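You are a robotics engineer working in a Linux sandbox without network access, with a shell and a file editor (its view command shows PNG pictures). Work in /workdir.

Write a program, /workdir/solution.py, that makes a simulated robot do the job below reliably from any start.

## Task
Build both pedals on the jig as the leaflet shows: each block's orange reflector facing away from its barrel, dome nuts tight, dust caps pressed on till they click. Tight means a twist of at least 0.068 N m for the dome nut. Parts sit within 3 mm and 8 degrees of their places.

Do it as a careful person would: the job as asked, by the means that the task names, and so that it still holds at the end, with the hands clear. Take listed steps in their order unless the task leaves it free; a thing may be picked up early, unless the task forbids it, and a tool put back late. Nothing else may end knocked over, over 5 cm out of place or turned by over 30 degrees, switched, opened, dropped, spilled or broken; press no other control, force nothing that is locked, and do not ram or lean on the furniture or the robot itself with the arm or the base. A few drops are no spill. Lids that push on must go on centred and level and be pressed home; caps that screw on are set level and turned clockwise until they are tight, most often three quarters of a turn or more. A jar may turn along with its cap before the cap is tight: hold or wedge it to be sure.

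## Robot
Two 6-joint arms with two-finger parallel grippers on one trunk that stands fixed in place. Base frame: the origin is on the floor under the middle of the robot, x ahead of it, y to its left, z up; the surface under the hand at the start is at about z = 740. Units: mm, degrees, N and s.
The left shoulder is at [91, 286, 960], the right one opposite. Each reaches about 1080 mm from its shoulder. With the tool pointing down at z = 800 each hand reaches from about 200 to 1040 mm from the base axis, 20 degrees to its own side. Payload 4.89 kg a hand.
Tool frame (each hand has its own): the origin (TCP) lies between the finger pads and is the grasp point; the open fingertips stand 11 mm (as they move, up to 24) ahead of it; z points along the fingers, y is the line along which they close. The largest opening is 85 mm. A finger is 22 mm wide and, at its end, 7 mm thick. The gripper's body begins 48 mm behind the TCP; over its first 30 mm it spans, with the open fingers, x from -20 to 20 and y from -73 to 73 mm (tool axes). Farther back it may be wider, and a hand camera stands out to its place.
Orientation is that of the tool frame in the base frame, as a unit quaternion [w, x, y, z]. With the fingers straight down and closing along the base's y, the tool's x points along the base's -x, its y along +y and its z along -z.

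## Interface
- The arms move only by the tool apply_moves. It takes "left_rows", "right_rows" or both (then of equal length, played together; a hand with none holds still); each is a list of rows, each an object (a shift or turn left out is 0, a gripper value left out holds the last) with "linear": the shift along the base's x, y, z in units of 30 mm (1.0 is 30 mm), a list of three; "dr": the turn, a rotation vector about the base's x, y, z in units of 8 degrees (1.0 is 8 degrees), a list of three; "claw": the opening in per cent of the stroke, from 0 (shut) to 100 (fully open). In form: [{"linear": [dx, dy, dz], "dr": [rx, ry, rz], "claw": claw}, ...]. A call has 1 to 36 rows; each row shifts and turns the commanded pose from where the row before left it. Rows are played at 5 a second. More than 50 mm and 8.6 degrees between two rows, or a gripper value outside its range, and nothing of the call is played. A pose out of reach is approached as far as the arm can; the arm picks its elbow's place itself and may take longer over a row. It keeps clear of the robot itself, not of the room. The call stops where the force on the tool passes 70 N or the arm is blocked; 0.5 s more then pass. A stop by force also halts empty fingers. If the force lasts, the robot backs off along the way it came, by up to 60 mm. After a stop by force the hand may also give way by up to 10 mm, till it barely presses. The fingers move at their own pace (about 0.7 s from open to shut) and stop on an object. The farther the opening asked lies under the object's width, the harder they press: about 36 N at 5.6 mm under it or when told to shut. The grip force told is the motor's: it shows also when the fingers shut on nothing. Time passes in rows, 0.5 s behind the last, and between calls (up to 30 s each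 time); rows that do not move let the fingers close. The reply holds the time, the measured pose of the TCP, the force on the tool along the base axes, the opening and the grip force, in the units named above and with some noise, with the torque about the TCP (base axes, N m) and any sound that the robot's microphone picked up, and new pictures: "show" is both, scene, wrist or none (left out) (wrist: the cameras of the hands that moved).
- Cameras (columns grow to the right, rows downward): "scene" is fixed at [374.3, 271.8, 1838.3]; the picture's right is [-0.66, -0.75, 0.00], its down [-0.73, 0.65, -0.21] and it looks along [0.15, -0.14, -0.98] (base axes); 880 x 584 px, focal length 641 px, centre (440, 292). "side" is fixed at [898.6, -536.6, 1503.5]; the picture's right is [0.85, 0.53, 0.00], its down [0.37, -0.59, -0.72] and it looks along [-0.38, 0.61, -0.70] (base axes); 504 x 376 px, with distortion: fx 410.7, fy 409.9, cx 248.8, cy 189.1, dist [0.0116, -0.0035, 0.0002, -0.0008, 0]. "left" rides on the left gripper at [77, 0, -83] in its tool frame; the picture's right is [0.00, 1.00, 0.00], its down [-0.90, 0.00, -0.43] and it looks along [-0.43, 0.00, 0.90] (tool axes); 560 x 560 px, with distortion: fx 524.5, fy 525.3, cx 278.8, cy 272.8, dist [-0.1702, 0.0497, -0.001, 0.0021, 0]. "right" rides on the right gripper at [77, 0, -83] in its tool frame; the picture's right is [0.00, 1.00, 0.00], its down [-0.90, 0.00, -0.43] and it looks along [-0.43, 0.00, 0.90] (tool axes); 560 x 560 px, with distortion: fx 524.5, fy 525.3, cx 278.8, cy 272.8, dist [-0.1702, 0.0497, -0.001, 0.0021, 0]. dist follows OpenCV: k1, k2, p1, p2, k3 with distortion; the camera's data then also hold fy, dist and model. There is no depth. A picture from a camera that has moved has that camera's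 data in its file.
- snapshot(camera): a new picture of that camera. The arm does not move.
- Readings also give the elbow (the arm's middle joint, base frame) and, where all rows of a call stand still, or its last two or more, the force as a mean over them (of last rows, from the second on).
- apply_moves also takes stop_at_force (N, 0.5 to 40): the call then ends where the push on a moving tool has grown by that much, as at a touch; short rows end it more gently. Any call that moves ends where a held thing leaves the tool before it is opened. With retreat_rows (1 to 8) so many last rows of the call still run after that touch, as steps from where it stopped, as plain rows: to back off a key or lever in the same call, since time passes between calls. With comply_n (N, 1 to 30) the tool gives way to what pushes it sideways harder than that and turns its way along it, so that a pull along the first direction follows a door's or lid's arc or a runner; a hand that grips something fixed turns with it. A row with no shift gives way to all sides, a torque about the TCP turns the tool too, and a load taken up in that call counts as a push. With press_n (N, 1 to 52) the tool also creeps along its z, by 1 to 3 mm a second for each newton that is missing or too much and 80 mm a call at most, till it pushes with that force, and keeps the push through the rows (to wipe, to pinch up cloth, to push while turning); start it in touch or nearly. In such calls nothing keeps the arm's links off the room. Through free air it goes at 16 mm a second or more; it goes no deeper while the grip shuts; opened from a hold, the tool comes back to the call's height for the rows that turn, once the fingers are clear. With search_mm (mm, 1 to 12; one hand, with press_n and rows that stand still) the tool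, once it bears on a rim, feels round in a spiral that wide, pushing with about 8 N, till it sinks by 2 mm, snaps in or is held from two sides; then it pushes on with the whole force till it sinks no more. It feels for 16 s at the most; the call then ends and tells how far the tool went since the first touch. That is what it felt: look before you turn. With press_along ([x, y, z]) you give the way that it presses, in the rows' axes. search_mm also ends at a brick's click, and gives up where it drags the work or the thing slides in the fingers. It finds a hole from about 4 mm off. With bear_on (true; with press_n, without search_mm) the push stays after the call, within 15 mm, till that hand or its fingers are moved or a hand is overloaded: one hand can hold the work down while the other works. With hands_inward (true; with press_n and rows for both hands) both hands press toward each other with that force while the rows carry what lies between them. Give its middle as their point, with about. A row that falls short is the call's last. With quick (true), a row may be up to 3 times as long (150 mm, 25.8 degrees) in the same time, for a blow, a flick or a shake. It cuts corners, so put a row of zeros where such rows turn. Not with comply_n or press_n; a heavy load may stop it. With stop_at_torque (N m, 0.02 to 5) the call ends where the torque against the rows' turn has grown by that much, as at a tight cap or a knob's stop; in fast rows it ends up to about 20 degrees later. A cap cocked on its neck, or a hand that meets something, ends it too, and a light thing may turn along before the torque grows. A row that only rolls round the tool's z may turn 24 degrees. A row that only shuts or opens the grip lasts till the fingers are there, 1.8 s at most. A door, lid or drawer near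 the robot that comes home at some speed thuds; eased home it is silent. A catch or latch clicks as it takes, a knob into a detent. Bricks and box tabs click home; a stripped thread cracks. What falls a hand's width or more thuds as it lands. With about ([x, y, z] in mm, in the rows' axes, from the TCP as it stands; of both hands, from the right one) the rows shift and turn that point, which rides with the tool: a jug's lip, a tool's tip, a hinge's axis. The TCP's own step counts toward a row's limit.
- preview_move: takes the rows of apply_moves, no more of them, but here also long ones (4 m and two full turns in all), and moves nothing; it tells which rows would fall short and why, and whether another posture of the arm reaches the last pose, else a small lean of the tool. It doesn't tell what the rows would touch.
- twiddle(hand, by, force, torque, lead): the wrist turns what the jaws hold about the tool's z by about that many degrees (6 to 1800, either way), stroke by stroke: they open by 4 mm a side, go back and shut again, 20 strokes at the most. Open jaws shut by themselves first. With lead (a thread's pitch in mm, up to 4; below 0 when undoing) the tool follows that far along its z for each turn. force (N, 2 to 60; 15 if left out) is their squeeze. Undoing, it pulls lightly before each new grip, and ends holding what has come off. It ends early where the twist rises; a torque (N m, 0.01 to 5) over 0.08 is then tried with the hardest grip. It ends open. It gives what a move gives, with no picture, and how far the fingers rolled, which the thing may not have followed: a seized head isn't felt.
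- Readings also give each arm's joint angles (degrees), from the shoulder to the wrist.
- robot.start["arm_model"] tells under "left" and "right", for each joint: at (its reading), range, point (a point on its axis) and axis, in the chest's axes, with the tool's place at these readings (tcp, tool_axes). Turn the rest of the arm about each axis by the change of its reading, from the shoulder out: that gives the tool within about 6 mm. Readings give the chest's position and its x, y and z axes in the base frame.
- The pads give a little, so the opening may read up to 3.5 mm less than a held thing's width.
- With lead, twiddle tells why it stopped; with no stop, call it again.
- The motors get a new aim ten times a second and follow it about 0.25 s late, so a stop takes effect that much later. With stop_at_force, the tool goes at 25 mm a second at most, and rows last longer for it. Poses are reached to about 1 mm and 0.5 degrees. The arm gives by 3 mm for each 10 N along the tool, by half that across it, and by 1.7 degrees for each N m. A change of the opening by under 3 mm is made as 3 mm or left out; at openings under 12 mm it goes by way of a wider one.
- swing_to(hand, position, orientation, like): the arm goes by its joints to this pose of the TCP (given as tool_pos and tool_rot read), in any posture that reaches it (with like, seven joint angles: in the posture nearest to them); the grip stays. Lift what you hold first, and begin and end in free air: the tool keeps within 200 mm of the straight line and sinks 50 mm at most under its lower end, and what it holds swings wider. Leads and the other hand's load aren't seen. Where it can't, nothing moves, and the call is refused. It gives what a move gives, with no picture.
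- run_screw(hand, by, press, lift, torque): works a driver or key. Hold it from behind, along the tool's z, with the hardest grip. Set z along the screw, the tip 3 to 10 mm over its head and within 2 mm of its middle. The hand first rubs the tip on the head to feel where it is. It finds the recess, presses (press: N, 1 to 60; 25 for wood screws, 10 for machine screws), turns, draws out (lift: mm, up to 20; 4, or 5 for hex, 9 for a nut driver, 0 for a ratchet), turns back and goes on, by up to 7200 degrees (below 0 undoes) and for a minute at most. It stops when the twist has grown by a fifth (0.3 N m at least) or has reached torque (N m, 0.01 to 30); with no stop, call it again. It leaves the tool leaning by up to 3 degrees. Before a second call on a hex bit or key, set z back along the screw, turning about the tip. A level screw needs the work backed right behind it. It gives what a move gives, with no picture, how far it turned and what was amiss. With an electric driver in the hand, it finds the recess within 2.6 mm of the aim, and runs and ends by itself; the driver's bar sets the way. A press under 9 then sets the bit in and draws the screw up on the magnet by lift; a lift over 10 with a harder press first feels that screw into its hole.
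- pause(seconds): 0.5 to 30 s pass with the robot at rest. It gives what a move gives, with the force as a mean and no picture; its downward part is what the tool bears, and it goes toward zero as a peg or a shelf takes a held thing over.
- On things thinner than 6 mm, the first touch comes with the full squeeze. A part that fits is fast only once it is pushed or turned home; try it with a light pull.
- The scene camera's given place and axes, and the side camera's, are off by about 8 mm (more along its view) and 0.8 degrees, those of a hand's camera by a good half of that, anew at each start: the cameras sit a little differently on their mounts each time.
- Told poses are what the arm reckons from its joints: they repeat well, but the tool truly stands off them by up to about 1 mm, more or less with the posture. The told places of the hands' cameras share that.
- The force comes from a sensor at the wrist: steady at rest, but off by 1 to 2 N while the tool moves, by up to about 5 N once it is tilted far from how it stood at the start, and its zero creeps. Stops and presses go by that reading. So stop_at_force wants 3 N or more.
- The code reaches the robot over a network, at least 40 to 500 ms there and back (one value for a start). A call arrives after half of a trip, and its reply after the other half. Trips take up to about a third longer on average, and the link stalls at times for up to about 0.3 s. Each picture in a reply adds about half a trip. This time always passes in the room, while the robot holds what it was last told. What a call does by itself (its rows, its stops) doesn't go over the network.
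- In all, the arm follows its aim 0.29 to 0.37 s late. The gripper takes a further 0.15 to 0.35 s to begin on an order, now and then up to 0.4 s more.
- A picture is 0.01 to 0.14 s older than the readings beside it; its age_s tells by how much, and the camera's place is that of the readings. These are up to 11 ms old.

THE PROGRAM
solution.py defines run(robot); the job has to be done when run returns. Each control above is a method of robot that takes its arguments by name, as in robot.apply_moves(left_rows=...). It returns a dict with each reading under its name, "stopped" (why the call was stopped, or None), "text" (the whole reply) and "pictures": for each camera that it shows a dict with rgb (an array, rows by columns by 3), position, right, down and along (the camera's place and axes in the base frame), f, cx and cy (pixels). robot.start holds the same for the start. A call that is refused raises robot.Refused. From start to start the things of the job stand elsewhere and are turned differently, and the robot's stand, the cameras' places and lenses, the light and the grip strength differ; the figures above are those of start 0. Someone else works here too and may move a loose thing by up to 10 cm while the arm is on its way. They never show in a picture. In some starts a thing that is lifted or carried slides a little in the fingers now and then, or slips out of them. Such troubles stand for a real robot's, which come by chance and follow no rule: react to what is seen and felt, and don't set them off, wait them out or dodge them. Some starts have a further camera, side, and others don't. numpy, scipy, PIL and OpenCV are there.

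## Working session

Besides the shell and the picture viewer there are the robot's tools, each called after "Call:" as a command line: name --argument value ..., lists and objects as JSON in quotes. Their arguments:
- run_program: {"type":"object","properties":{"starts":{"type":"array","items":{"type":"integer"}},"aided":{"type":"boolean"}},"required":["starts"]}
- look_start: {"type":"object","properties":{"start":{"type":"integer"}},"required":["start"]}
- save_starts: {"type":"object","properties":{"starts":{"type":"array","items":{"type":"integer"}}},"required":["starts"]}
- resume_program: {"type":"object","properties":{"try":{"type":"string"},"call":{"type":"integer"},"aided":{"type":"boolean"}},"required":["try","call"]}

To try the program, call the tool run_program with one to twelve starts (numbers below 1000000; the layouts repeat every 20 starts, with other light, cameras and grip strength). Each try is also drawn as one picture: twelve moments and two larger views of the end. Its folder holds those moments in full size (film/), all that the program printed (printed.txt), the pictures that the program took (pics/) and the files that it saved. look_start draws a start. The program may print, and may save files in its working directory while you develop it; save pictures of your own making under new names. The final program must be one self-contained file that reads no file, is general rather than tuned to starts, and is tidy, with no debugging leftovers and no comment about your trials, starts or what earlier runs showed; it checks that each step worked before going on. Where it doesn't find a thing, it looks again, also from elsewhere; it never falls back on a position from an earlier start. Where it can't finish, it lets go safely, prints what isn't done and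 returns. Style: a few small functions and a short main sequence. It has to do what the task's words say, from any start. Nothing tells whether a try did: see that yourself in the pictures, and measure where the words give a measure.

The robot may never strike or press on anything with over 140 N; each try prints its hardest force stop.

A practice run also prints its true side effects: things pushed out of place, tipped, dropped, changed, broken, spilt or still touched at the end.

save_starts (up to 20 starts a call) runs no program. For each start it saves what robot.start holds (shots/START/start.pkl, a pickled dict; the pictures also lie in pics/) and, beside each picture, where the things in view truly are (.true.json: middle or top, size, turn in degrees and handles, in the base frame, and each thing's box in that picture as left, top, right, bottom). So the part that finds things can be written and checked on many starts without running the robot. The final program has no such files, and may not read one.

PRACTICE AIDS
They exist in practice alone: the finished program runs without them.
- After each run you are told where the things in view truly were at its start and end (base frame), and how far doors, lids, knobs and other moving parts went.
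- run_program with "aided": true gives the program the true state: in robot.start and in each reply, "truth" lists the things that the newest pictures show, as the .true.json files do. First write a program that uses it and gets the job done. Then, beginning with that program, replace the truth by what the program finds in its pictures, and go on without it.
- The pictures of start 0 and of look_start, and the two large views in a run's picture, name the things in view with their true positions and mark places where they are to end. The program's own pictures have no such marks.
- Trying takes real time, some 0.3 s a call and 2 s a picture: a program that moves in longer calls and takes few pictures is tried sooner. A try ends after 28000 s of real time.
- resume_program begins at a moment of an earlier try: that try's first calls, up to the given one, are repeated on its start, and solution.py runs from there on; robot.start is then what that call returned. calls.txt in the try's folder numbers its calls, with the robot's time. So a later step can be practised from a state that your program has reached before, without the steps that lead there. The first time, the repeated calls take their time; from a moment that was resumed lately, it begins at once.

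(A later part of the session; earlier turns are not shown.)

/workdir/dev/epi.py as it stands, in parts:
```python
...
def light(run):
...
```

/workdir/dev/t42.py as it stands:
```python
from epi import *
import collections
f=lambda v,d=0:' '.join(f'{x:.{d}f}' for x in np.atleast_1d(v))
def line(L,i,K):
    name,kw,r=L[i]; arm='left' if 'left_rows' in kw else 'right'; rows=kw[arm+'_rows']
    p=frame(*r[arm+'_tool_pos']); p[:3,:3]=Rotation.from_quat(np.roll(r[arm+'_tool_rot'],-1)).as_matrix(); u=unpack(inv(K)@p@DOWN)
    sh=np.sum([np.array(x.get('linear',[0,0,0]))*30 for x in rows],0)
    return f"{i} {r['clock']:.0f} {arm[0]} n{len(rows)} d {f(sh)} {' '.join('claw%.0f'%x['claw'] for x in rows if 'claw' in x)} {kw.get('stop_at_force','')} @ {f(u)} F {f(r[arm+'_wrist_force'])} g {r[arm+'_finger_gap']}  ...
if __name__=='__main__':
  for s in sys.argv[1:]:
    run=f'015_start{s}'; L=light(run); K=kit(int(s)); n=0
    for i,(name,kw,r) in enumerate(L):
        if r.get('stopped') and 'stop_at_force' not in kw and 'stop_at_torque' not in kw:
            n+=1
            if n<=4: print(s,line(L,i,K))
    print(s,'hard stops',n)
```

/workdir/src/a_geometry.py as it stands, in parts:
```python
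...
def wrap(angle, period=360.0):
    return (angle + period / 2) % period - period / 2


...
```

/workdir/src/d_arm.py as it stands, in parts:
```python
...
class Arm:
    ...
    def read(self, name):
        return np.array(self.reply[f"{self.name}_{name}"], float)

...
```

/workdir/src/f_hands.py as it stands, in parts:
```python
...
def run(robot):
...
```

```bash
cd /workdir/dev; cat > t67.py <<'E'
from t42 import *
def show(run,a,b):
    L=light(run); K=kit(int(run.split('start')[1])); i=a; tq=[]
    for i in range(a,b+1):
        n,kw,r=L[i]; arm='left' if 'left_rows' in kw else 'right'; rows=kw[arm+'_rows']
        if rows==[{}] and not r['pictures']: tq.append(r[arm+'_torque'][2]); continue
        if rows==[{'dr':[0,0,-0.5]}]:
            if tq: print(f'{1000*np.mean(tq):.0f}',end=' '); tq=[]
            print(f"[{r[arm+'_finger_gap']}]",end=''); continue
        if tq: print(f'{1000*np.mean(tq):.0f} ({len(tq)})'); tq=[]
        print(line(L,i,K)[:125], 'T' if 'stop_at_torque' in kw else '', r['text'].partition('heard:')[2].partition('\n')[0][:40])
        if r.get('truth'): print('     ',[(t['name'][:6],(inv(K)@np.r_[t['centre'],1])[:3].round(1).tolist(),round(t['yaw'])) for t in r['truth'] if t['name'] in('dome nut','outer plate')])
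if __name__=='__main__': show(sys.argv[1],int(sys.argv[2]),int(sys.argv[3]))
E
python t67.py 018_start122 590 712 | tail -42; python t67.py 018_start136 740 870 | tail -30
```

```text
      [('outer ', [-1.4, 74.6, 125.0], -95), ('outer ', [-1.4, -75.4, 125.0], -91), ('dome n', [0.6, 105.6, 133.0], 166), ('dome n', [-4.4, 43.6, 135.0], -17), ('dome n', [-0.4, -44.4, 139.0], -30)]
645 1579 l n15 d 0 0 0   @ -4 44 153 133 0 0 F -1 0 0 g 18.0   
      [('outer ', [-1.4, 74.6, 125.0], -95), ('outer ', [-1.4, -75.4, 125.0], -91), ('dome n', [0.6, 105.6, 133.0], 166), ('dome n', [-4.4, 43.6, 135.0], -17), ('dome n', [-0.4, -44.4, 139.0], -30)]
646 1580 l n1 d 0 0 1   @ -4 44 154 132 0 -0 F -0 2 0 g 18.0   
      [('outer ', [-1.4, 74.6, 125.0], -95), ('outer ', [-1.4, -75.4, 125.0], -91), ('dome n', [0.6, 105.6, 133.0], 166), ('dome n', [-4.4, 43.6, 135.0], -17), ('dome n', [-0.4, -44.4, 139.0], -30)]
647 1582 l n1 d 0 0 0 claw0  @ -4 44 154 133 0 -1 F -1 1 0 g 9.9   
      [('outer ', [-1.4, 74.6, 125.0], -94), ('outer ', [-1.4, -75.4, 125.0], -91), ('dome n', [0.6, 105.6, 133.0], 166), ('dome n', [-3.4, 44.6, 135.0], -17), ('dome n', [-0.4, -44.4, 139.0], -30)]
648 1586 l n14 d 0 0 -1   @ -4 44 153 -148 -0 -0 F -1 1 3 g 9.9  T 
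      [('outer ', [-1.4, 74.6, 125.0], -95), ('outer ', [-1.4, -75.4, 125.0], -91), ('dome n', [0.6, 105.6, 133.0], 166), ('dome n', [-4.4, 43.6, 134.0], 63), ('dome n', [-0.4, -44.4, 139.0], -30)]
649 1588 l n1 d 0 0 0 claw21  @ -4 44 152 -148 -0 -0 F -1 1 1 g 18.0   
      [('outer ', [-1.4, 74.6, 125.0], -95), ('outer ', [-1.4, -75.4, 125.0], -91), ('dome n', [0.6, 105.6, 133.0], 166), ('dome n', [-3.4, 43.6, 134.0], 63), ('dome n', [-0.4, -44.4, 139.0], -30)]
650 1592 l n12 d 0 0 0   @ -4 44 152 93 0 -0 F -0 2 0 g 18.0   
      [('outer ', [-1.4, 74.6, 125.0], -95), ('outer ', [-1.4, -75.4, 125.0], -91), ('dome n', [0.6, 105.6, 133.0], 166), ('dome n', [-3.4, 43.6, 134.0], 63), ('dome n', [-0.4, -44.4, 139.0], -30)]
651 1593 l n1 d -0 -1 0   @ -4 44 152 92 -0 0 F -0 1 0 g 18.0   
      [('outer ', [-1.4, 74.6, 125.0], -95), ('outer ', [-1.4, -75.4, 125.0], -91), ('dome n', [0.6, 105.6, 133.0], 166), ('dome n', [-3.4, 43.6, 134.0], 63), ('dome n', [-0.4, -44.4, 139.0], -30)]
652 1595 l n1 d 0 0 0 claw0  @ -4 44 152 92 -0 0 F -1 1 0 g 9.9   
      [('outer ', [-1.4, 74.6, 125.0], -95), ('outer ', [-1.4, -75.4, 125.0], -91), ('dome n', [0.6, 105.6, 133.0], 166), ('dome n', [-3.4, 43.6, 134.0], 63), ('dome n', [-0.4, -44.4, 139.0], -30)]
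653 1599 l n12 d 0 0 0   @ -3 44 152 -131 -0 0 F 2 2 0 g 9.9 stopped in row 12 (left hand): the torque grew by the amount ask T 
      [('outer ', [-2.4, 74.6, 125.0], -91), ('outer ', [-1.4, -75.4, 125.0], -91), ('dome n', [-2.4, 105.6, 133.0], 169), ('dome n', [-2.4, 43.6, 133.0], -161), ('dome n', [-0.4, -44.4, 139.0], -30)]
[9.9]7 [9.9]-7 [9.9]57 [9.9]67 [9.9]73 [10.5]77 [10.5]77 [10.5]87 [10.5]113 [10.5]107 [10.8]113 [10.8]110 (3)
702 1657 l n1 d 0 0 0 claw21  @ -4 44 152 -178 -0 -0 F -1 1 0 g 18.0   
      [('outer ', [-1.4, 74.6, 125.0], -96), ('outer ', [-1.4, -75.4, 125.0], -91), ('dome n', [0.6, 105.6, 134.0], 165), ('dome n', [-4.4, 43.6, 133.0], 165), ('dome n', [-0.4, -44.4, 139.0], -30)]
703 1661 l n15 d 0 0 0   @ -4 44 152 122 -0 0 F -0 1 1 g 18.0   
      [('outer ', [-1.4, 74.6, 125.0], -96), ('outer ', [-1.4, -75.4, 125.0], -91), ('dome n', [0.6, 105.6, 134.0], 165), ('dome n', [-4.4, 43.6, 133.0], 165), ('dome n', [-0.4, -44.4, 139.0], -30)]
704 1663 l n1 d -0 -0 0   @ -4 44 152 122 0 0 F -1 1 0 g 18.0   
      [('outer ', [-1.4, 74.6, 125.0], -96), ('outer ', [-1.4, -75.4, 125.0], -91), ('dome n', [0.6, 105.6, 134.0], 165), ('dome n', [-4.4, 43.6, 133.0], 165), ('dome n', [-0.4, -44.4, 139.0], -30)]
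705 1664 l n1 d 0 0 0 claw0  @ -4 44 152 122 0 0 F -1 0 0 g 11.1   
      [('outer ', [-1.4, 74.6, 125.0], -96), ('outer ', [-1.4, -75.4, 125.0], -91), ('dome n', [1.6, 105.6, 133.0], 165), ('dome n', [-4.4, 43.6, 133.0], 166), ('dome n', [-0.4, -44.4, 139.0], -30)]
706 1666 l n1 d 0 0 0 claw21  @ -4 44 152 122 0 -0 F -1 1 0 g 18.0   
      [('outer ', [-1.4, 74.6, 125.0], -96), ('outer ', [-1.4, -75.4, 125.0], -91), ('dome n', [0.6, 105.6, 133.0], 165), ('dome n', [-4.4, 43.6, 133.0], 166), ('dome n', [-0.4, -44.4, 139.0], -30)]
707 1668 l n4 d 0 -0 1   @ -4 44 153 92 0 0 F -0 2 0 g 18.0   
      [('outer ', [-1.4, 74.6, 125.0], -96), ('outer ', [-1.4, -75.4, 125.0], -91), ('dome n', [0.6, 105.6, 133.0], 165), ('dome n', [-4.4, 43.6, 133.0], 166), ('dome n', [-0.4, -44.4, 139.0], -30)]
708 1669 l n1 d 0 0 0 claw0  @ -4 44 153 92 0 0 F -1 1 1 g 11.1   
      [('outer ', [-0.4, 74.6, 125.0], -95), ('outer ', [-1.4, -75.4, 125.0], -91), ('dome n', [1.6, 105.6, 133.0], 166), ('dome n', [-3.4, 43.6, 133.0], 166), ('dome n', [-0.4, -44.4, 139.0], -30)]
709 1671 l n1 d 0 0 0 claw23  @ -4 44 153 92 0 0 F -1 1 1 g 20.1   
      [('outer ', [-1.4, 74.6, 125.0], -95), ('outer ', [-1.4, -75.4, 125.0], -91), ('dome n', [0.6, 105.6, 133.0], 166), ('dome n', [-4.4, 43.6, 133.0], 166), ('dome n', [-0.4, -44.4, 139.0], -30)]
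710 1672 l n2 d 0 0 33   @ -4 44 186 92 0 0 F -0 1 1 g 20.1   
      [('outer ', [-1.4, 74.6, 125.0], -95), ('outer ', [-1.4, -75.4, 125.0], -91), ('dome n', [0.6, 105.6, 133.0], 166), ('dome n', [-4.4, 43.6, 133.0], 166), ('dome n', [-0.4, -44.4, 139.0], -30)]
711 1674 l n1 d 0 0 0 claw100  @ -4 44 186 92 0 0 F 0 1 0 g 85.2   
      [('outer ', [-1.4, 74.6, 125.0], -95), ('outer ', [-1.4, -75.4, 125.0], -91), ('dome n', [0.6, 105.6, 133.0], 166), ('dome n', [-4.4, 43.6, 133.0], 166), ('dome n', [-0.4, -44.4, 139.0], -30)]
712 1678 l n14 d -70 -0 9   @ -74 44 195 0 -0 -0 F -1 1 1 g 85.2   
      [('outer ', [-1.4, 74.6, 125.0], -95), ('outer ', [-1.4, -75.4, 125.0], -91), ('dome n', [0.6, 105.6, 133.0], 166), ('dome n', [-4.4, 43.6, 133.0], 166), ('dome n', [-0.4, -44.4, 139.0], -30)]
      [('outer ', [-1.4, 74.6, 125.0], 84), ('outer ', [-0.4, -75.4, 125.0], -96), ('dome n', [1.6, 105.6, 133.0], -70), ('dome n', [-4.4, 43.6, 133.0], 164), ('dome n', [1.6, -44.4, 133.0], 167)]
813 1692 l n12 d 0 0 0   @ -4 -106 154 92 -0 -0 F 1 1 1 g 18.4   
      [('outer ', [-1.4, 74.6, 125.0], 84), ('outer ', [-0.4, -75.4, 125.0], -96), ('dome n', [1.6, 105.6, 133.0], -70), ('dome n', [-4.4, 43.6, 133.0], 164), ('dome n', [1.6, -44.4, 133.0], 167)]
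814 1694 l n1 d -0 -0 -0   @ -4 -106 154 92 0 0 F 0 1 1 g 18.4   
      [('outer ', [-1.4, 74.6, 125.0], 84), ('outer ', [-0.4, -75.4, 125.0], -96), ('dome n', [1.6, 105.6, 133.0], -70), ('dome n', [-4.4, 43.6, 133.0], 164), ('dome n', [1.6, -44.4, 133.0], 167)]
815 1695 l n1 d 0 0 0 claw0  @ -4 -106 154 92 -0 0 F 0 1 1 g 10.0   
      [('outer ', [-1.4, 74.6, 125.0], 84), ('outer ', [-0.4, -75.4, 125.0], -95), ('dome n', [1.6, 105.6, 133.0], -70), ('dome n', [-4.4, 43.6, 133.0], 164), ('dome n', [1.6, -44.4, 133.0], 168)]
816 1699 l n12 d 0 0 -1   @ -4 -106 153 -133 -0 0 F 5 -0 1 g 10.0 stopped in row 12 (left hand): the torque grew by the amoun T 
      [('outer ', [-1.4, 74.6, 125.0], 84), ('outer ', [-2.4, -75.4, 125.0], -91), ('dome n', [1.6, 105.6, 133.0], -70), ('dome n', [-4.4, 43.6, 133.0], 164), ('dome n', [-2.4, -44.4, 133.0], 172)]
[10.0]10 [10.0]50 [10.0]73 [10.0]77 [10.5]83 [10.5]87 [10.5]103 [10.5]123 [10.8]103 [10.8]113 [11.1]133 (3)
861 1751 l n1 d 0 0 0 claw21  @ -5 -106 153 -176 -0 0 F 0 1 1 g 18.1   
      [('outer ', [-0.4, 74.6, 125.0], 84), ('outer ', [-0.4, -75.4, 125.0], -97), ('dome n', [1.6, 104.6, 133.0], -70), ('dome n', [-4.4, 43.6, 133.0], 164), ('dome n', [2.6, -44.4, 133.0], 166)]
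862 1755 l n15 d 0 0 0   @ -5 -107 154 124 -0 0 F 2 1 1 g 18.1   
      [('outer ', [-0.4, 74.6, 125.0], 84), ('outer ', [-0.4, -75.4, 125.0], -97), ('dome n', [1.6, 104.6, 133.0], -70), ('dome n', [-4.4, 43.6, 133.0], 164), ('dome n', [2.6, -44.4, 133.0], 166)]
863 1756 l n1 d 0 0 -1   @ -5 -107 154 124 -0 0 F 1 1 1 g 18.1   
      [('outer ', [-0.4, 74.6, 125.0], 84), ('outer ', [-0.4, -75.4, 125.0], -97), ('dome n', [1.6, 104.6, 133.0], -70), ('dome n', [-4.4, 43.6, 133.0], 164), ('dome n', [2.6, -44.4, 133.0], 166)]
864 1758 l n1 d 0 0 0 claw0  @ -5 -106 153 124 -0 0 F 1 2 1 g 11.1   
      [('outer ', [-0.4, 74.6, 125.0], 84), ('outer ', [-0.4, -75.4, 125.0], -97), ('dome n', [1.6, 104.6, 133.0], -70), ('dome n', [-4.4, 43.6, 133.0], 164), ('dome n', [2.6, -44.4, 133.0], 166)]
865 1759 l n1 d 0 0 0 claw21  @ -5 -106 153 124 -0 0 F 1 1 1 g 18.1   
      [('outer ', [-0.4, 74.6, 125.0], 84), ('outer ', [-0.4, -75.4, 125.0], -97), ('dome n', [1.6, 104.6, 133.0], -70), ('dome n', [-4.4, 43.6, 133.0], 164), ('dome n', [2.6, -44.4, 133.0], 166)]
866 1761 l n4 d 0 0 1   @ -4 -106 153 94 0 0 F 1 2 1 g 18.1   
      [('outer ', [-0.4, 74.6, 125.0], 84), ('outer ', [-0.4, -75.4, 125.0], -97), ('dome n', [1.6, 104.6, 133.0], -70), ('dome n', [-4.4, 43.6, 133.0], 164), ('dome n', [2.6, -44.4, 133.0], 166)]
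867 1762 l n1 d 0 0 0 claw0  @ -4 -106 153 94 0 0 F 1 1 1 g 11.1   
      [('outer ', [-0.4, 74.6, 125.0], 84), ('outer ', [-0.4, -75.4, 125.0], -96), ('dome n', [1.6, 104.6, 133.0], -70), ('dome n', [-4.4, 43.6, 133.0], 164), ('dome n', [1.6, -44.4, 133.0], 167)]
868 1764 l n1 d 0 0 0 claw23  @ -4 -106 153 94 0 0 F 1 2 1 g 20.0   
      [('outer ', [-0.4, 74.6, 125.0], 84), ('outer ', [-0.4, -75.4, 125.0], -96), ('dome n', [1.6, 104.6, 133.0], -70), ('dome n', [-4.4, 43.6, 133.0], 164), ('dome n', [1.6, -44.4, 133.0], 167)]
869 1765 l n2 d 0 0 33   @ -4 -106 187 94 0 0 F 0 0 0 g 20.0   
      [('outer ', [-0.4, 74.6, 125.0], 84), ('outer ', [-0.4, -75.4, 125.0], -96), ('dome n', [1.6, 104.6, 133.0], -70), ('dome n', [-4.4, 43.6, 133.0], 164), ('dome n', [1.6, -44.4, 133.0], 167)]
870 1767 l n1 d 0 0 0 claw100  @ -4 -106 187 94 0 0 F 0 0 0 g 85.3   
      [('outer ', [-0.4, 74.6, 125.0], 84), ('outer ', [-0.4, -75.4, 125.0], -96), ('dome n', [1.6, 104.6, 133.0], -70), ('dome n', [-4.4, 43.6, 133.0], 164), ('dome n', [1.6, -44.4, 133.0], 167)]
```

```bash
cd /workdir/dev; sed -i "s/        if r.get('truth'): print/        if r.get('truth') and r['pictures'] and len(sys.argv)>4: print/" t67.py; n=$(grep -n "seated barrel" ../runs/018_start135/log.txt | tail -1 | cut -d: -f1); tail -n +$n ../runs/018_start135/log.txt | cut -c1-100 | grep -v "    seen" | head -70 | tr '\n' ';' | sed 's/  */ /g'; echo; grep -h "on dome nut" ../runs/01[3568]_*/log.txt | awk '{print $(NF>0?0:0)}' | sed 's/.*) //' | awk '{print $1}' | sort -n | uniq -c | awk '{printf "%s:%s ",$2,$1}'; python - <<'E'
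from epi import *
L=light('018_start132'); c=np.array([x[2]['clock'] for x in L]); print(int(np.argmin(abs(c-808.2))))
E
```

```text
 seated barrel right 567.0 0.71 [ -0.5 -75.3 0.3]; recheck block 0.8 [-0.4 0.4 0. ]; recheck block 0.64 [ 0.3 -0.2 0.1]; on block (0, 0) 0.2 [-0.1 0.5]; seated block left 1080.3 0.71 [-0.1 75.4 0.2]; recheck block 0.78 [-0.4 -0.7 -0. ]; recheck block 0.56 [-0.1 -0.6 -0.1]; on block (0, 0) -0.2 [-0.2 -0.1]; seated block right 1123.6 0.5 [-0.8 74.7 0.7]; recheck block 0.77 [ 0.3 -0.2 -0. ]; recheck block 0.86 [-0.1 0.7 -0. ]; recheck block 0.63 [-0.3 -1.1 0.1]; on block (0, 0) -0.9 [0.5 0.5]; seated block right 1172.5 0.57 [ -0.1 -75.1 -0.7]; recheck block 0.83 [-0.2 -0.2 0. ]; recheck block 0.79 [ 0. 0. -0.1];Trying again: stopped in row 11 (left hand): the held thing left the tool; the commanded pose is now; clock 1198.6; aside block [ 96. 279. 12. 135. 90. 49.]; recheck block 0.73 [-0.8 -0.6 -0. ];Trying again: stopped in row 8 (left hand): the held thing left the tool; the commanded pose is now ; clock 1299.8; aside block [ 239. 286. -1. -39. 90. -124.]; drag block False; aside block [240. 290. -1. 145. 90. 59.]; drag block False; aside block [240. 288. -2. 19. 89. -67.]; drag block False; aside block [242. 292. -2. 9. 89. -77.]; drag block False; aside block [244. 294. -1. 15. 89. -72.]; drag block False; aside block [245. 297. -2. 8. 89. -79.]; drag block False;Trying again: the block cannot be stood up.; clock 1828.9; aside block [245. 298. -1. 14. 89. -72.]; drag block False; aside block [247. 302. -2. 8. 89. -78.]; drag block False; aside block [247. 300. -2. 13. 89. -73.]; drag block False; aside block [ 40. -58. 9. 19. 56. 106.]; drag block False;Trying again: the block cannot be got at.; clock 2599.8; aside block [248. 298. -2. 160.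 90. 74.]; drag block False; aside block [ -21. -124. 38. -180. -64. 89.]; recheck block 0.57 [-1.6 2.9 -0.1];Trying again: the block is not in the fingers.; clock 3911.4; aside block [247. 297. -2. 9. 89. -78.]; drag block False; aside block [248. 299. -2. 13. 89. -73.]; drag block False; aside block [ -22. -127. 41. 180. 32. 90.]; recheck block 0.41 [-3.2 2.4 0. ];Not done: the block is not in the fingers. Not fitted: 1 x block, 2 x outer plate, 4 x dome nut, 2 x;
-1.6:1 -0.8:1 -0.6:1 -0.5:1 -0.4:1 -0.1:1 0.0:1 0.1:1 0.2:1 0.3:1 0.4:3 0.5:9 0.6:10 0.7:10 0.8:31 0.9:25 1.0:13 1.1:7 1.2:6 1.3:4 1.8:1 1.9:5 2.0:2 2.1:1 2.2:2 2.3:2 2.4:1 2.6:2 3.3:1 3.5:2 3.6:1 3.7:1 353
```

View /workdir/runs/018_start135/film.png

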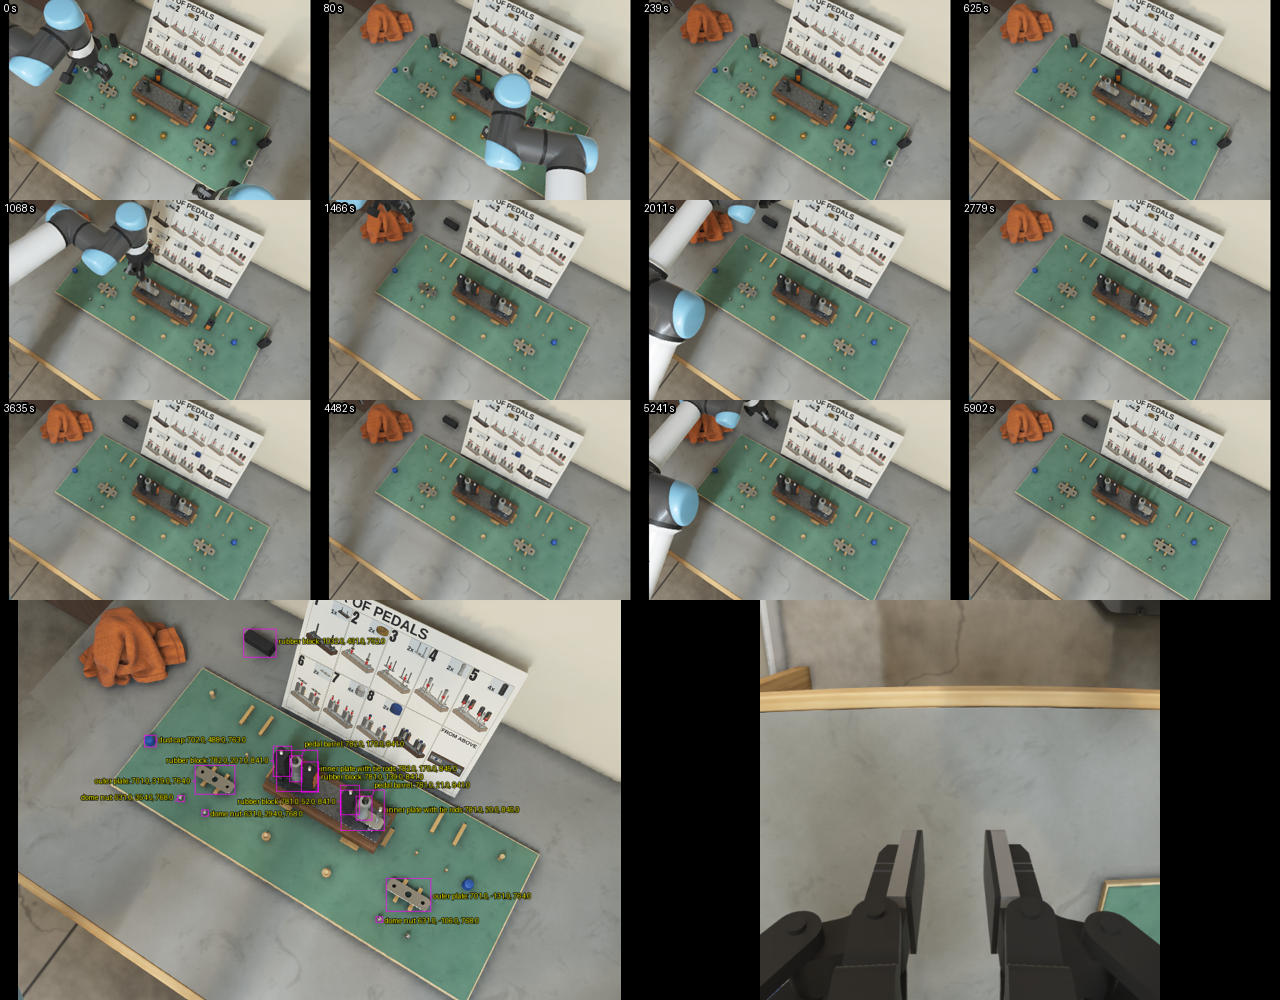

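```bash
cd /workdir/dev; python t67.py 018_start132 338 354 t | cut -c1-260; echo; grep -h -A3 "on dome nut" ../runs/01[3568]_*/log.txt | grep "on dome\|seated dome" | sed 's/ *on dome nut //; s/ *seated dome nut [a-z]* [0-9.]* \([-0-9.]*\).*/B\1\n/' | tr '\n' ' ' | sed 's/  /\n/g' | awk '{ok=0; n=gsub(/\(/,"("); b=$NF; sub(/B/,"",b); if(n>1 || b+0<0.22 || $3+0<0.4) print}' | sed 's/\[[^]]*\]//g' | cut -c1-200 | head -30; python - <<'E'
from t67 import *
L=light('018_start135'); i=[i for i,c in enumerate(L) if c[1].get('stop_at_force')==15]; print(i[:5]); show('018_start135',i[1]-5,i[1]+1)
E
```

```text
338 780 l n1 d 0 0 0 claw28  @ -152 -201 136 -0 -0 0 F 0 -0 1 g 23.6   
339 781 l n1 d 0 0 0   @ -151 -201 136 0 -0 0 F 0 -0 1 g 23.6   
340 786 l n21 d 0 0 -102  5.0 @ -151 -200 35 0 -0 -0 F 0 0 0 g 23.6   
341 788 l n1 d 0 0 0 claw0  @ -151 -200 35 0 -0 -0 F 0 0 1 g 10.1   
342 790 l n5 d 0 0 20  10 @ -152 -200 55 0 -0 -0 F 0 -0 0 g 10.1   
343 793 l n13 d 151 156 137   @ -1 -44 191 -61 0 0 F 0 1 1 g 10.1   
344 794 l n1 d 0 0 0   @ -1 -44 191 -61 0 0 F 0 0 0 g 10.1   
      [('outer ', [-0.4, 74.6, 125.0], 88), ('outer ', [-0.4, -75.4, 125.0], 89), ('dome n', [0.6, 105.6, 139.0], -33), ('dome n', [-1.4, 43.6, 139.0], -152), ('dome n', [-0.4, -44.4, 171.0], -151)]
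345 796 l n2 d 0 -1 -21   @ -1 -46 170 -61 -0 -0 F 0 0 1 g 10.1   
346 798 l n7 d 0 0 -10  8 @ -0 -46 161 -61 -0 -0 F 1 1 3 g 10.1   
347 800 l n6 d 0 0 -5  5.0 @ 0 -45 161 -61 -0 -0 F 1 0 2 g 10.1 stopped in row 5 (left hand): the force on the tool changed b  
348 802 l n5 d 0 0 -5  5.0 @ -0 -45 160 -61 -0 -0 F 1 -0 1 g 10.1 stopped in row 4 (left hand): the force on the tool changed  
349 803 l n1 d 0 0 0 claw22  @ -0 -45 160 -61 -0 -0 F 2 0 1 g 19.2   
350 804 l n2 d 0 0 26   @ -0 -45 187 -61 -0 -0 F 0 0 -0 g 19.2   
351 806 l n1 d 0 0 0 claw100  @ -0 -45 187 -61 -0 -0 F 0 0 0 g 84.7   
352 807 l n2 d -13 -9 29   @ -14 -55 215 -61 0 0 F 1 0 0 g 84.7   
353 808 l n1 d 0 0 0   @ -14 -55 215 -61 0 0 F 1 0 0 g 84.7   
      [('outer ', [-0.4, 74.6, 125.0], 88), ('outer ', [-0.4, -75.4, 125.0], 89), ('dome n', [0.6, 105.6, 139.0], -33), ('dome n', [-1.4, 43.6, 139.0], -152), ('dome n', [0.6, -53.4, 132.0], 170)]
354 812 l n10 d -138 -206 -80   @ -151 -261 137 0 -0 0 F 1 0 1 g 84.7   

(0, 0) 0.4 [-0.1
0.4] B0.27
(0, 0) 0.5  B0.17
(0, 0) 0.7 [-0.2
0.8] B0.25
(0, 0) 1.2 [-0.7
0.3] B0.17
(0, 0) 0.6 [-0.1
0.1] B0.34
(0, 0) 0.7  B0.19
(0, 0) 0.7 [-0.3
0.3] B0.29
(0, 0) 0.6  B0.19
(0, 0) 0.1 [-0.2
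0.9] B0.22
(0, 0) 0.0 [-0.5
0.4] B0.08
(0, 0) 0.8  B0.14
(0, 0) 0.9 [-0.
-0.6] B0.32
(0, 0) 0.5 [-0.1
0.5] B0.29
(0, 0) 0.5 [-0.1
0.2] B0.3
(0, 0) 0.9 [-0.3
0.5] B0.41
(0, 0) 0.9 [-0.3
0.5] B0.39
(0, 0) 0.5 [-0.
1.] B0.29
[466, 889]
884 3277 l n12 d 98 -219 -60   @ 227 329 135 -150 20 -0 F 1 1 0 g 85.1   
885 3279 l n1 d 0 0 0 claw0  @ 227 330 135 -150 20 0 F 1 1 -0 g 0.0   
886 3284 l n20 d -0 -0 -96  5.0 @ 227 330 38 -150 20 0 F 1 1 0 g 0.0   
887 3286 l n9 d -0 -0 -12  5.0 @ 227 329 32 -150 20 -0 F 2 2 2 g 0.0 stopped in row 9 (left hand): the force on the tool chan  
888 3287 l n1 d 0 0 -2   @ 227 329 32 -150 20 -0 F 1 2 3 g 0.0   
889 3289 l n7 d -25 -25 0  15 @ 202 305 30 -150 20 -0 F 1 1 -0 g 0.0   
890 3290 l n1 d 0 0 0 claw10  @ 202 304 30 -150 20 -0 F 1 1 0 g 8.1   
```

```bash
cd /workdir/dev; cat > t68.py <<'E'
from t42 import *
for s in (120,125,126,129,137,122,123,132,136):
    run=f'018_start{s}'; L=light(run); K=kit(s); lines=open(f'../runs/{run}/log.txt').read().splitlines(); c=np.array([x[2]['clock'] for x in L]); print('==',s)
    for j,l in enumerate(lines):
        if 'FORCED' in l:
            m=[]
            for k in lines[j+1:]:
                if 'reflector' not in k: break
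                m.append('/'.join(k.split()[1:]))
            t0=float(l.split()[-2]); i=int(np.argmin(abs(c-t0))); T=[]
            for k in range(i,len(L)):
                if 'stop_at_torque' in L[k][1]: break
                if L[k][2]['pictures']:
                    B=sorted([((inv(K)@np.r_[t['centre'],1])[1],wrap(t['yaw']-90,180)) for t in L[k][2]['truth'] if t['name']=='rubber block'],reverse=True)
                    P=sorted([((inv(K)@np.r_[t['centre'],1])[1],wrap(t['yaw']-90,180)) for t in L[k][2]['truth'] if t['name']=='outer plate'],reverse=True)
                    T.append(','.join('%d'%round(b[1]) for b in B)+'('+','.join('%d'%round(b[1]) for b in P)+')')
            print(' '.join(l.split()[1:-2]),'| meas',*m,'\n     true',*T[:12])
E
python t68.py
```

```text
== 120
0 [ -0. -106. 87.] 12 | meas 2.4/1.0 0.6/1.2 0.3/-0.2 3.6/-0.2 
     true 7,2,-1,0(1,0) 3,2,0,14(1,1) 3,2,0,14(1,1) 3,2,0,4(1,0) 3,2,0,4(1,0) 3,2,0,4(1,0)
1 [-4. 45. 87.] -22 | meas 2.7/-1.0 2.9/-0.8 0.6/-1.1 6.3/-0.8 2.7/-2.2 
     true -4,-7,-7,0(-7,-7) 1,2,-7,0(-1,-7) 1,2,-7,0(-1,-7) 1,2,-1,6(-1,-1) 1,2,-1,6(-1,-1) 1,2,-2,0(-1,-2)
== 125
0 [ 0. 44. 87.] -22 | meas 0.2/-0.9 -18.6/-0.2 -0.5/-0.1 2.9/-0.7 0.4/-0.6 
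     true 0,1,4,-1(1,-1) -1,-19,4,-1(-1,-1) -1,-19,4,-1(-1,-1) 0,-1,4,-1(0,-1) 0,-1,3,0(0,0) 0,-1,3,0(0,0) 0,-1,3,0(0,0)
1 [ -4. -106. 87.] 12 | meas 0.9/-0.6 -1.7/0.5 2.3/-1.2 9.7/-1.1 1.0/-1.8 
     true -5,-6,-2,-5(-5,-6) -5,-6,-2,-5(-5,-6) -5,-6,-2,-5(-5,-6) -5,-6,-2,-5(-5,-6) 0,-1,0,7(-1,-3) 0,-1,0,7(-1,-3) 0,-1,3,9(-1,-1) 0,-1,3,9(-1,-1) 0,-1,2,-1(-1,-2)
== 126
0 [ 1. -43. 87.] -22 | meas -1.2/0.2 -3.9/0.4 -22.2/0.5 -1.2/1.1 -1.0/1.4 
     true 23,-15,-1,-1(-4,-1) -1,-3,-23,0(0,0) -1,-3,-23,0(0,0) -1,-3,-22,1(0,1) -1,-3,0,2(0,2) -1,-3,0,2(0,2) -1,-3,0,2(0,2)
1 [ 3. 106. 87.] 12 | meas 7.8/0.7 2.7/-0.4 -3.9/-0.1 -0.4/-0.9 1.7/-0.3 
     true -7,-9,-7,-4(-6,-6) 9,-3,-7,-3(1,-6) 3,-4,-7,-3(0,-6) 3,-4,-7,-3(0,-6) 3,-4,-1,2(0,0) 3,-4,-1,2(0,0)
== 129
0 [ 1. -106. 87.] 22 | meas 0.4/-0.7 -2.2/-0.5 2.1/-0.2 21.4/0.2 1.7/-2.2 
     true -4,0,1,2(-1,2) -4,0,1,2(-1,2) -4,0,7,1(-1,-1) -4,0,7,1(-1,-1) -4,0,7,1(-1,-1) -4,0,8,0(-1,1) -4,0,8,0(-1,1) -3,0,6,23(0,1) -3,0,6,23(0,1) -3,0,3,22(0,0) -3,0,3,22(0,0) -3,0,1,-1(0,-2)
1 [ 2. 105. 87.] -12 | meas -0.8/1.0 0.1/0.2 3.0/-1.0 2.4/-0.8 
     true -9,-6,-4,-4(-6,-7) -3,0,-4,-4(1,-7) -3,0,-4,-4(1,-7) -3,0,2,2(0,-1) -3,0,2,2(0,-1)
== 137
0 [ 2. 106. 87.] 12 | meas 3.0/-0.6 -0.3/-0.9 1.6/-1.2 3.6/-0.8 
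     true -3,-2,8,6(-3,3) 3,-1,8,6(-1,3) 3,-1,8,6(-1,3) 3,-1,1,3(-1,-1) 3,-1,1,3(-1,-1) 3,-1,1,3(-1,-1)
1 [-4. 44. 87.] -22 | meas 2.3/0.4 -6.4/1.1 -5.6/3.8 1.5/-0.7 3.9/-0.2 
     true -3,-7,-5,-2(-7,-6) 3,-5,-5,-2(1,-6) 3,-5,-5,-2(1,-6) 7,-2,-4,-2(4,-6) 7,-2,2,4(4,0) 7,-2,2,4(4,0)
== 122
0 [ 0. 44. 87.] -12 | meas 1.3/0.3 -4.0/0.7 -0.1/-1.0 0.7/-1.2 
     true 1,0,-5,-3(1,-3) 2,-3,-5,-3(0,-3) 2,-3,-5,-3(0,-3) 2,-3,-3,-1(0,-1) 2,-3,-3,-1(0,-1) 2,-3,-3,-1(0,-1)
== 123
0 [ 2. 106. 87.] -12 | meas -0.7/1.2 0.8/1.4 -0.9/-0.6 1.0/-0.4 
     true 0,-5,-3,0(-2,-1) 0,3,-3,0(1,-1) 0,3,-3,0(1,-1) 0,3,-1,1(1,-1) 0,3,-1,1(1,-1) 0,3,-1,1(1,-1)
== 132
0 [ 1. 106. 87.] 22 | meas -1.2/-1.2 3.5/-1.1 -1.3/-1.0 3.9/-1.3 
     true -14,9,-2,15(-2,-1) -2,3,-2,15(-1,-1) -2,3,-2,15(-1,-1) -2,3,-2,4(-1,-1) -2,3,-2,4(-1,-1) -2,3,-2,4(-1,-1)
== 136
0 [ -1. -106. 87.] 12 | meas 0.1/0.6 2.1/0.8 1.8/-1.8 5.5/-1.9 
     true -1,6,1,-4(0,-2) 0,3,0,9(1,-2) 0,3,0,9(1,-2) 0,3,0,3(1,-2) 0,3,0,3(1,-2) 0,3,0,3(1,-2)
```

```bash
cd /workdir/dev; python - <<'E'
from t67 import *
for s in (120,122,123,125,126,129,132,135,136,137):
    run=f'018_start{s}'; L=light(run); K=kit(s)
    for i,(n,kw,r) in enumerate(L):
        if r.get('stopped') and 'stop_at_force' not in kw and 'stop_at_torque' not in kw:
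            print(s,line(L,i,K)[:150])
            if 'left the tool' not in r['stopped']: show(run,i-4,i+2)
        if kw.get('stop_at_force')==10 and r['stopped']: print(s,'LIFT'); show(run,i-3,i+1)
E
grep -B3 -A12 "does not come up" ../runs/018_start120/log.txt | cut -c1-100
```

```text
120 LIFT
277 646 l n1 d 1 1 0   @ -80 225 134 90 0 0 F -1 -0 0 g 39.6   
278 651 l n22 d -1 -0 -105  5.0 @ -80 225 28 90 0 0 F -0 -1 0 g 39.6   
279 652 l n1 d 0 0 0 claw0  @ -80 226 28 90 0 -0 F -0 -0 0 g 26.1   
280 654 l n5 d 0 0 20  10 @ -80 226 49 90 1 -0 F -0 -0 -0 g 0.0 stopped in row 5 (left hand): the held thing left the tool; t  
281 656 l n1 d 0 0 0 claw10  @ -80 226 49 90 1 -0 F -0 -0 -0 g 7.9   
123 422 1020 l n1 d 0 0 0 claw0  @ -1 106 127 -90 0 -0 F 0 -0 0 g 25.9 stopped in row 1 (left hand): the force on the tool passed its limit at 70 N (the r
418 1008 l n3 d 0 0 52   @ 13 156 186 76 40 -0 F 2 -0 0 g 33.1   
419 1010 l n1 d 0 0 0 claw45  @ 13 156 186 76 40 -0 F 2 -0 0 g 39.1   
420 1016 l n25 d -14 -51 -4   @ -0 106 182 -90 0 0 F 0 -0 -0 g 39.1   
421 1019 l n11 d -1 -1 -55  5.0 @ -1 105 127 -90 -0 -0 F 0 -0 0 g 39.1   
422 1020 l n1 d 0 0 0 claw0  @ -1 106 127 -90 0 -0 F 0 -0 0 g 25.9 stopped in row 1 (left hand): the force on the tool passed  
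423 1022 l n1 d 0 0 0 claw40  @ -1 106 127 -90 0 -0 F 0 -1 -0 g 34.8   
424 1023 l n3 d 0 0 59   @ -2 106 187 -90 0 -0 F 0 -1 -1 g 34.8   
125 229 533 r n25 d -25 268 144   @ 21 -275 247 -39 -0 -0 F -1 -0 -0 g 0.0 stopped in row 7 (right hand): the held thing left the tool; the commanded pose
125 298 713 l n29 d 80 -151 143   @ -48 164 193 16 -0 0 F -0 0 0 g 0.0 stopped in row 14 (left hand): the held thing left the tool; the commanded pose is 
125 314 755 l n21 d 54 -100 152   @ -52 167 193 19 -23 4 F -0 -1 0 g 0.0 stopped in row 6 (left hand): the held thing left the tool; the commanded pose is
135 381 1199 l n33 d -113 -430 145   @ 88 230 247 73 -0 -0 F 1 2 -0 g 0.0 stopped in row 11 (left hand): the held thing left the tool; the commanded pose 
135 403 1300 l n24 d -248 -268 133   @ 45 226 247 -91 45 1 F -1 -1 -1 g 0.0 stopped in row 8 (left hand): the held thing left the tool; the commanded pose
137 903 1712 r n13 d -52 306 152   @ -1 -75 199 54 -0 -0 F -1 -0 0 g 0.0 stopped in row 13 (right hand): the held thing left the tool; the commanded pose 
  reflector 0.2 -0.7
  reflector 1.3 -0.8
    recheck outer plate 0.87 [ 0.   0.5 -0.3]
Trying again: the outer plate does not come up.
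  clock 654.2
    seen outer plate [-80. 226.] 0.82 [-80. 226.  10.] 0
    recheck outer plate 0.93 [-0.   0.2  0.2]
    on outer plate (0, 0) 0.3 [ 0.4 -0.4]
  seated outer plate left 717.9 0.78 [ 0.1 75.5  0.3]
    recheck outer plate 0.89 [ 0. -0. -0.]
    on outer plate (0, 0) 1.9 [0.3 0.1]
  seated outer plate right 756.6 0.83 [ -0.2 -74.9  -0.5]
    recheck dome nut 0.55 [ 0.5  0.6 -0. ]
    on dome nut (0, 0) 0.9 [-0.5  0.7]
  seated dome nut left 792.7 0.43 [-0.1 74.9  1. ]
    recheck dome nut 0.51 [ 0.3  0.6 -0. ]
```

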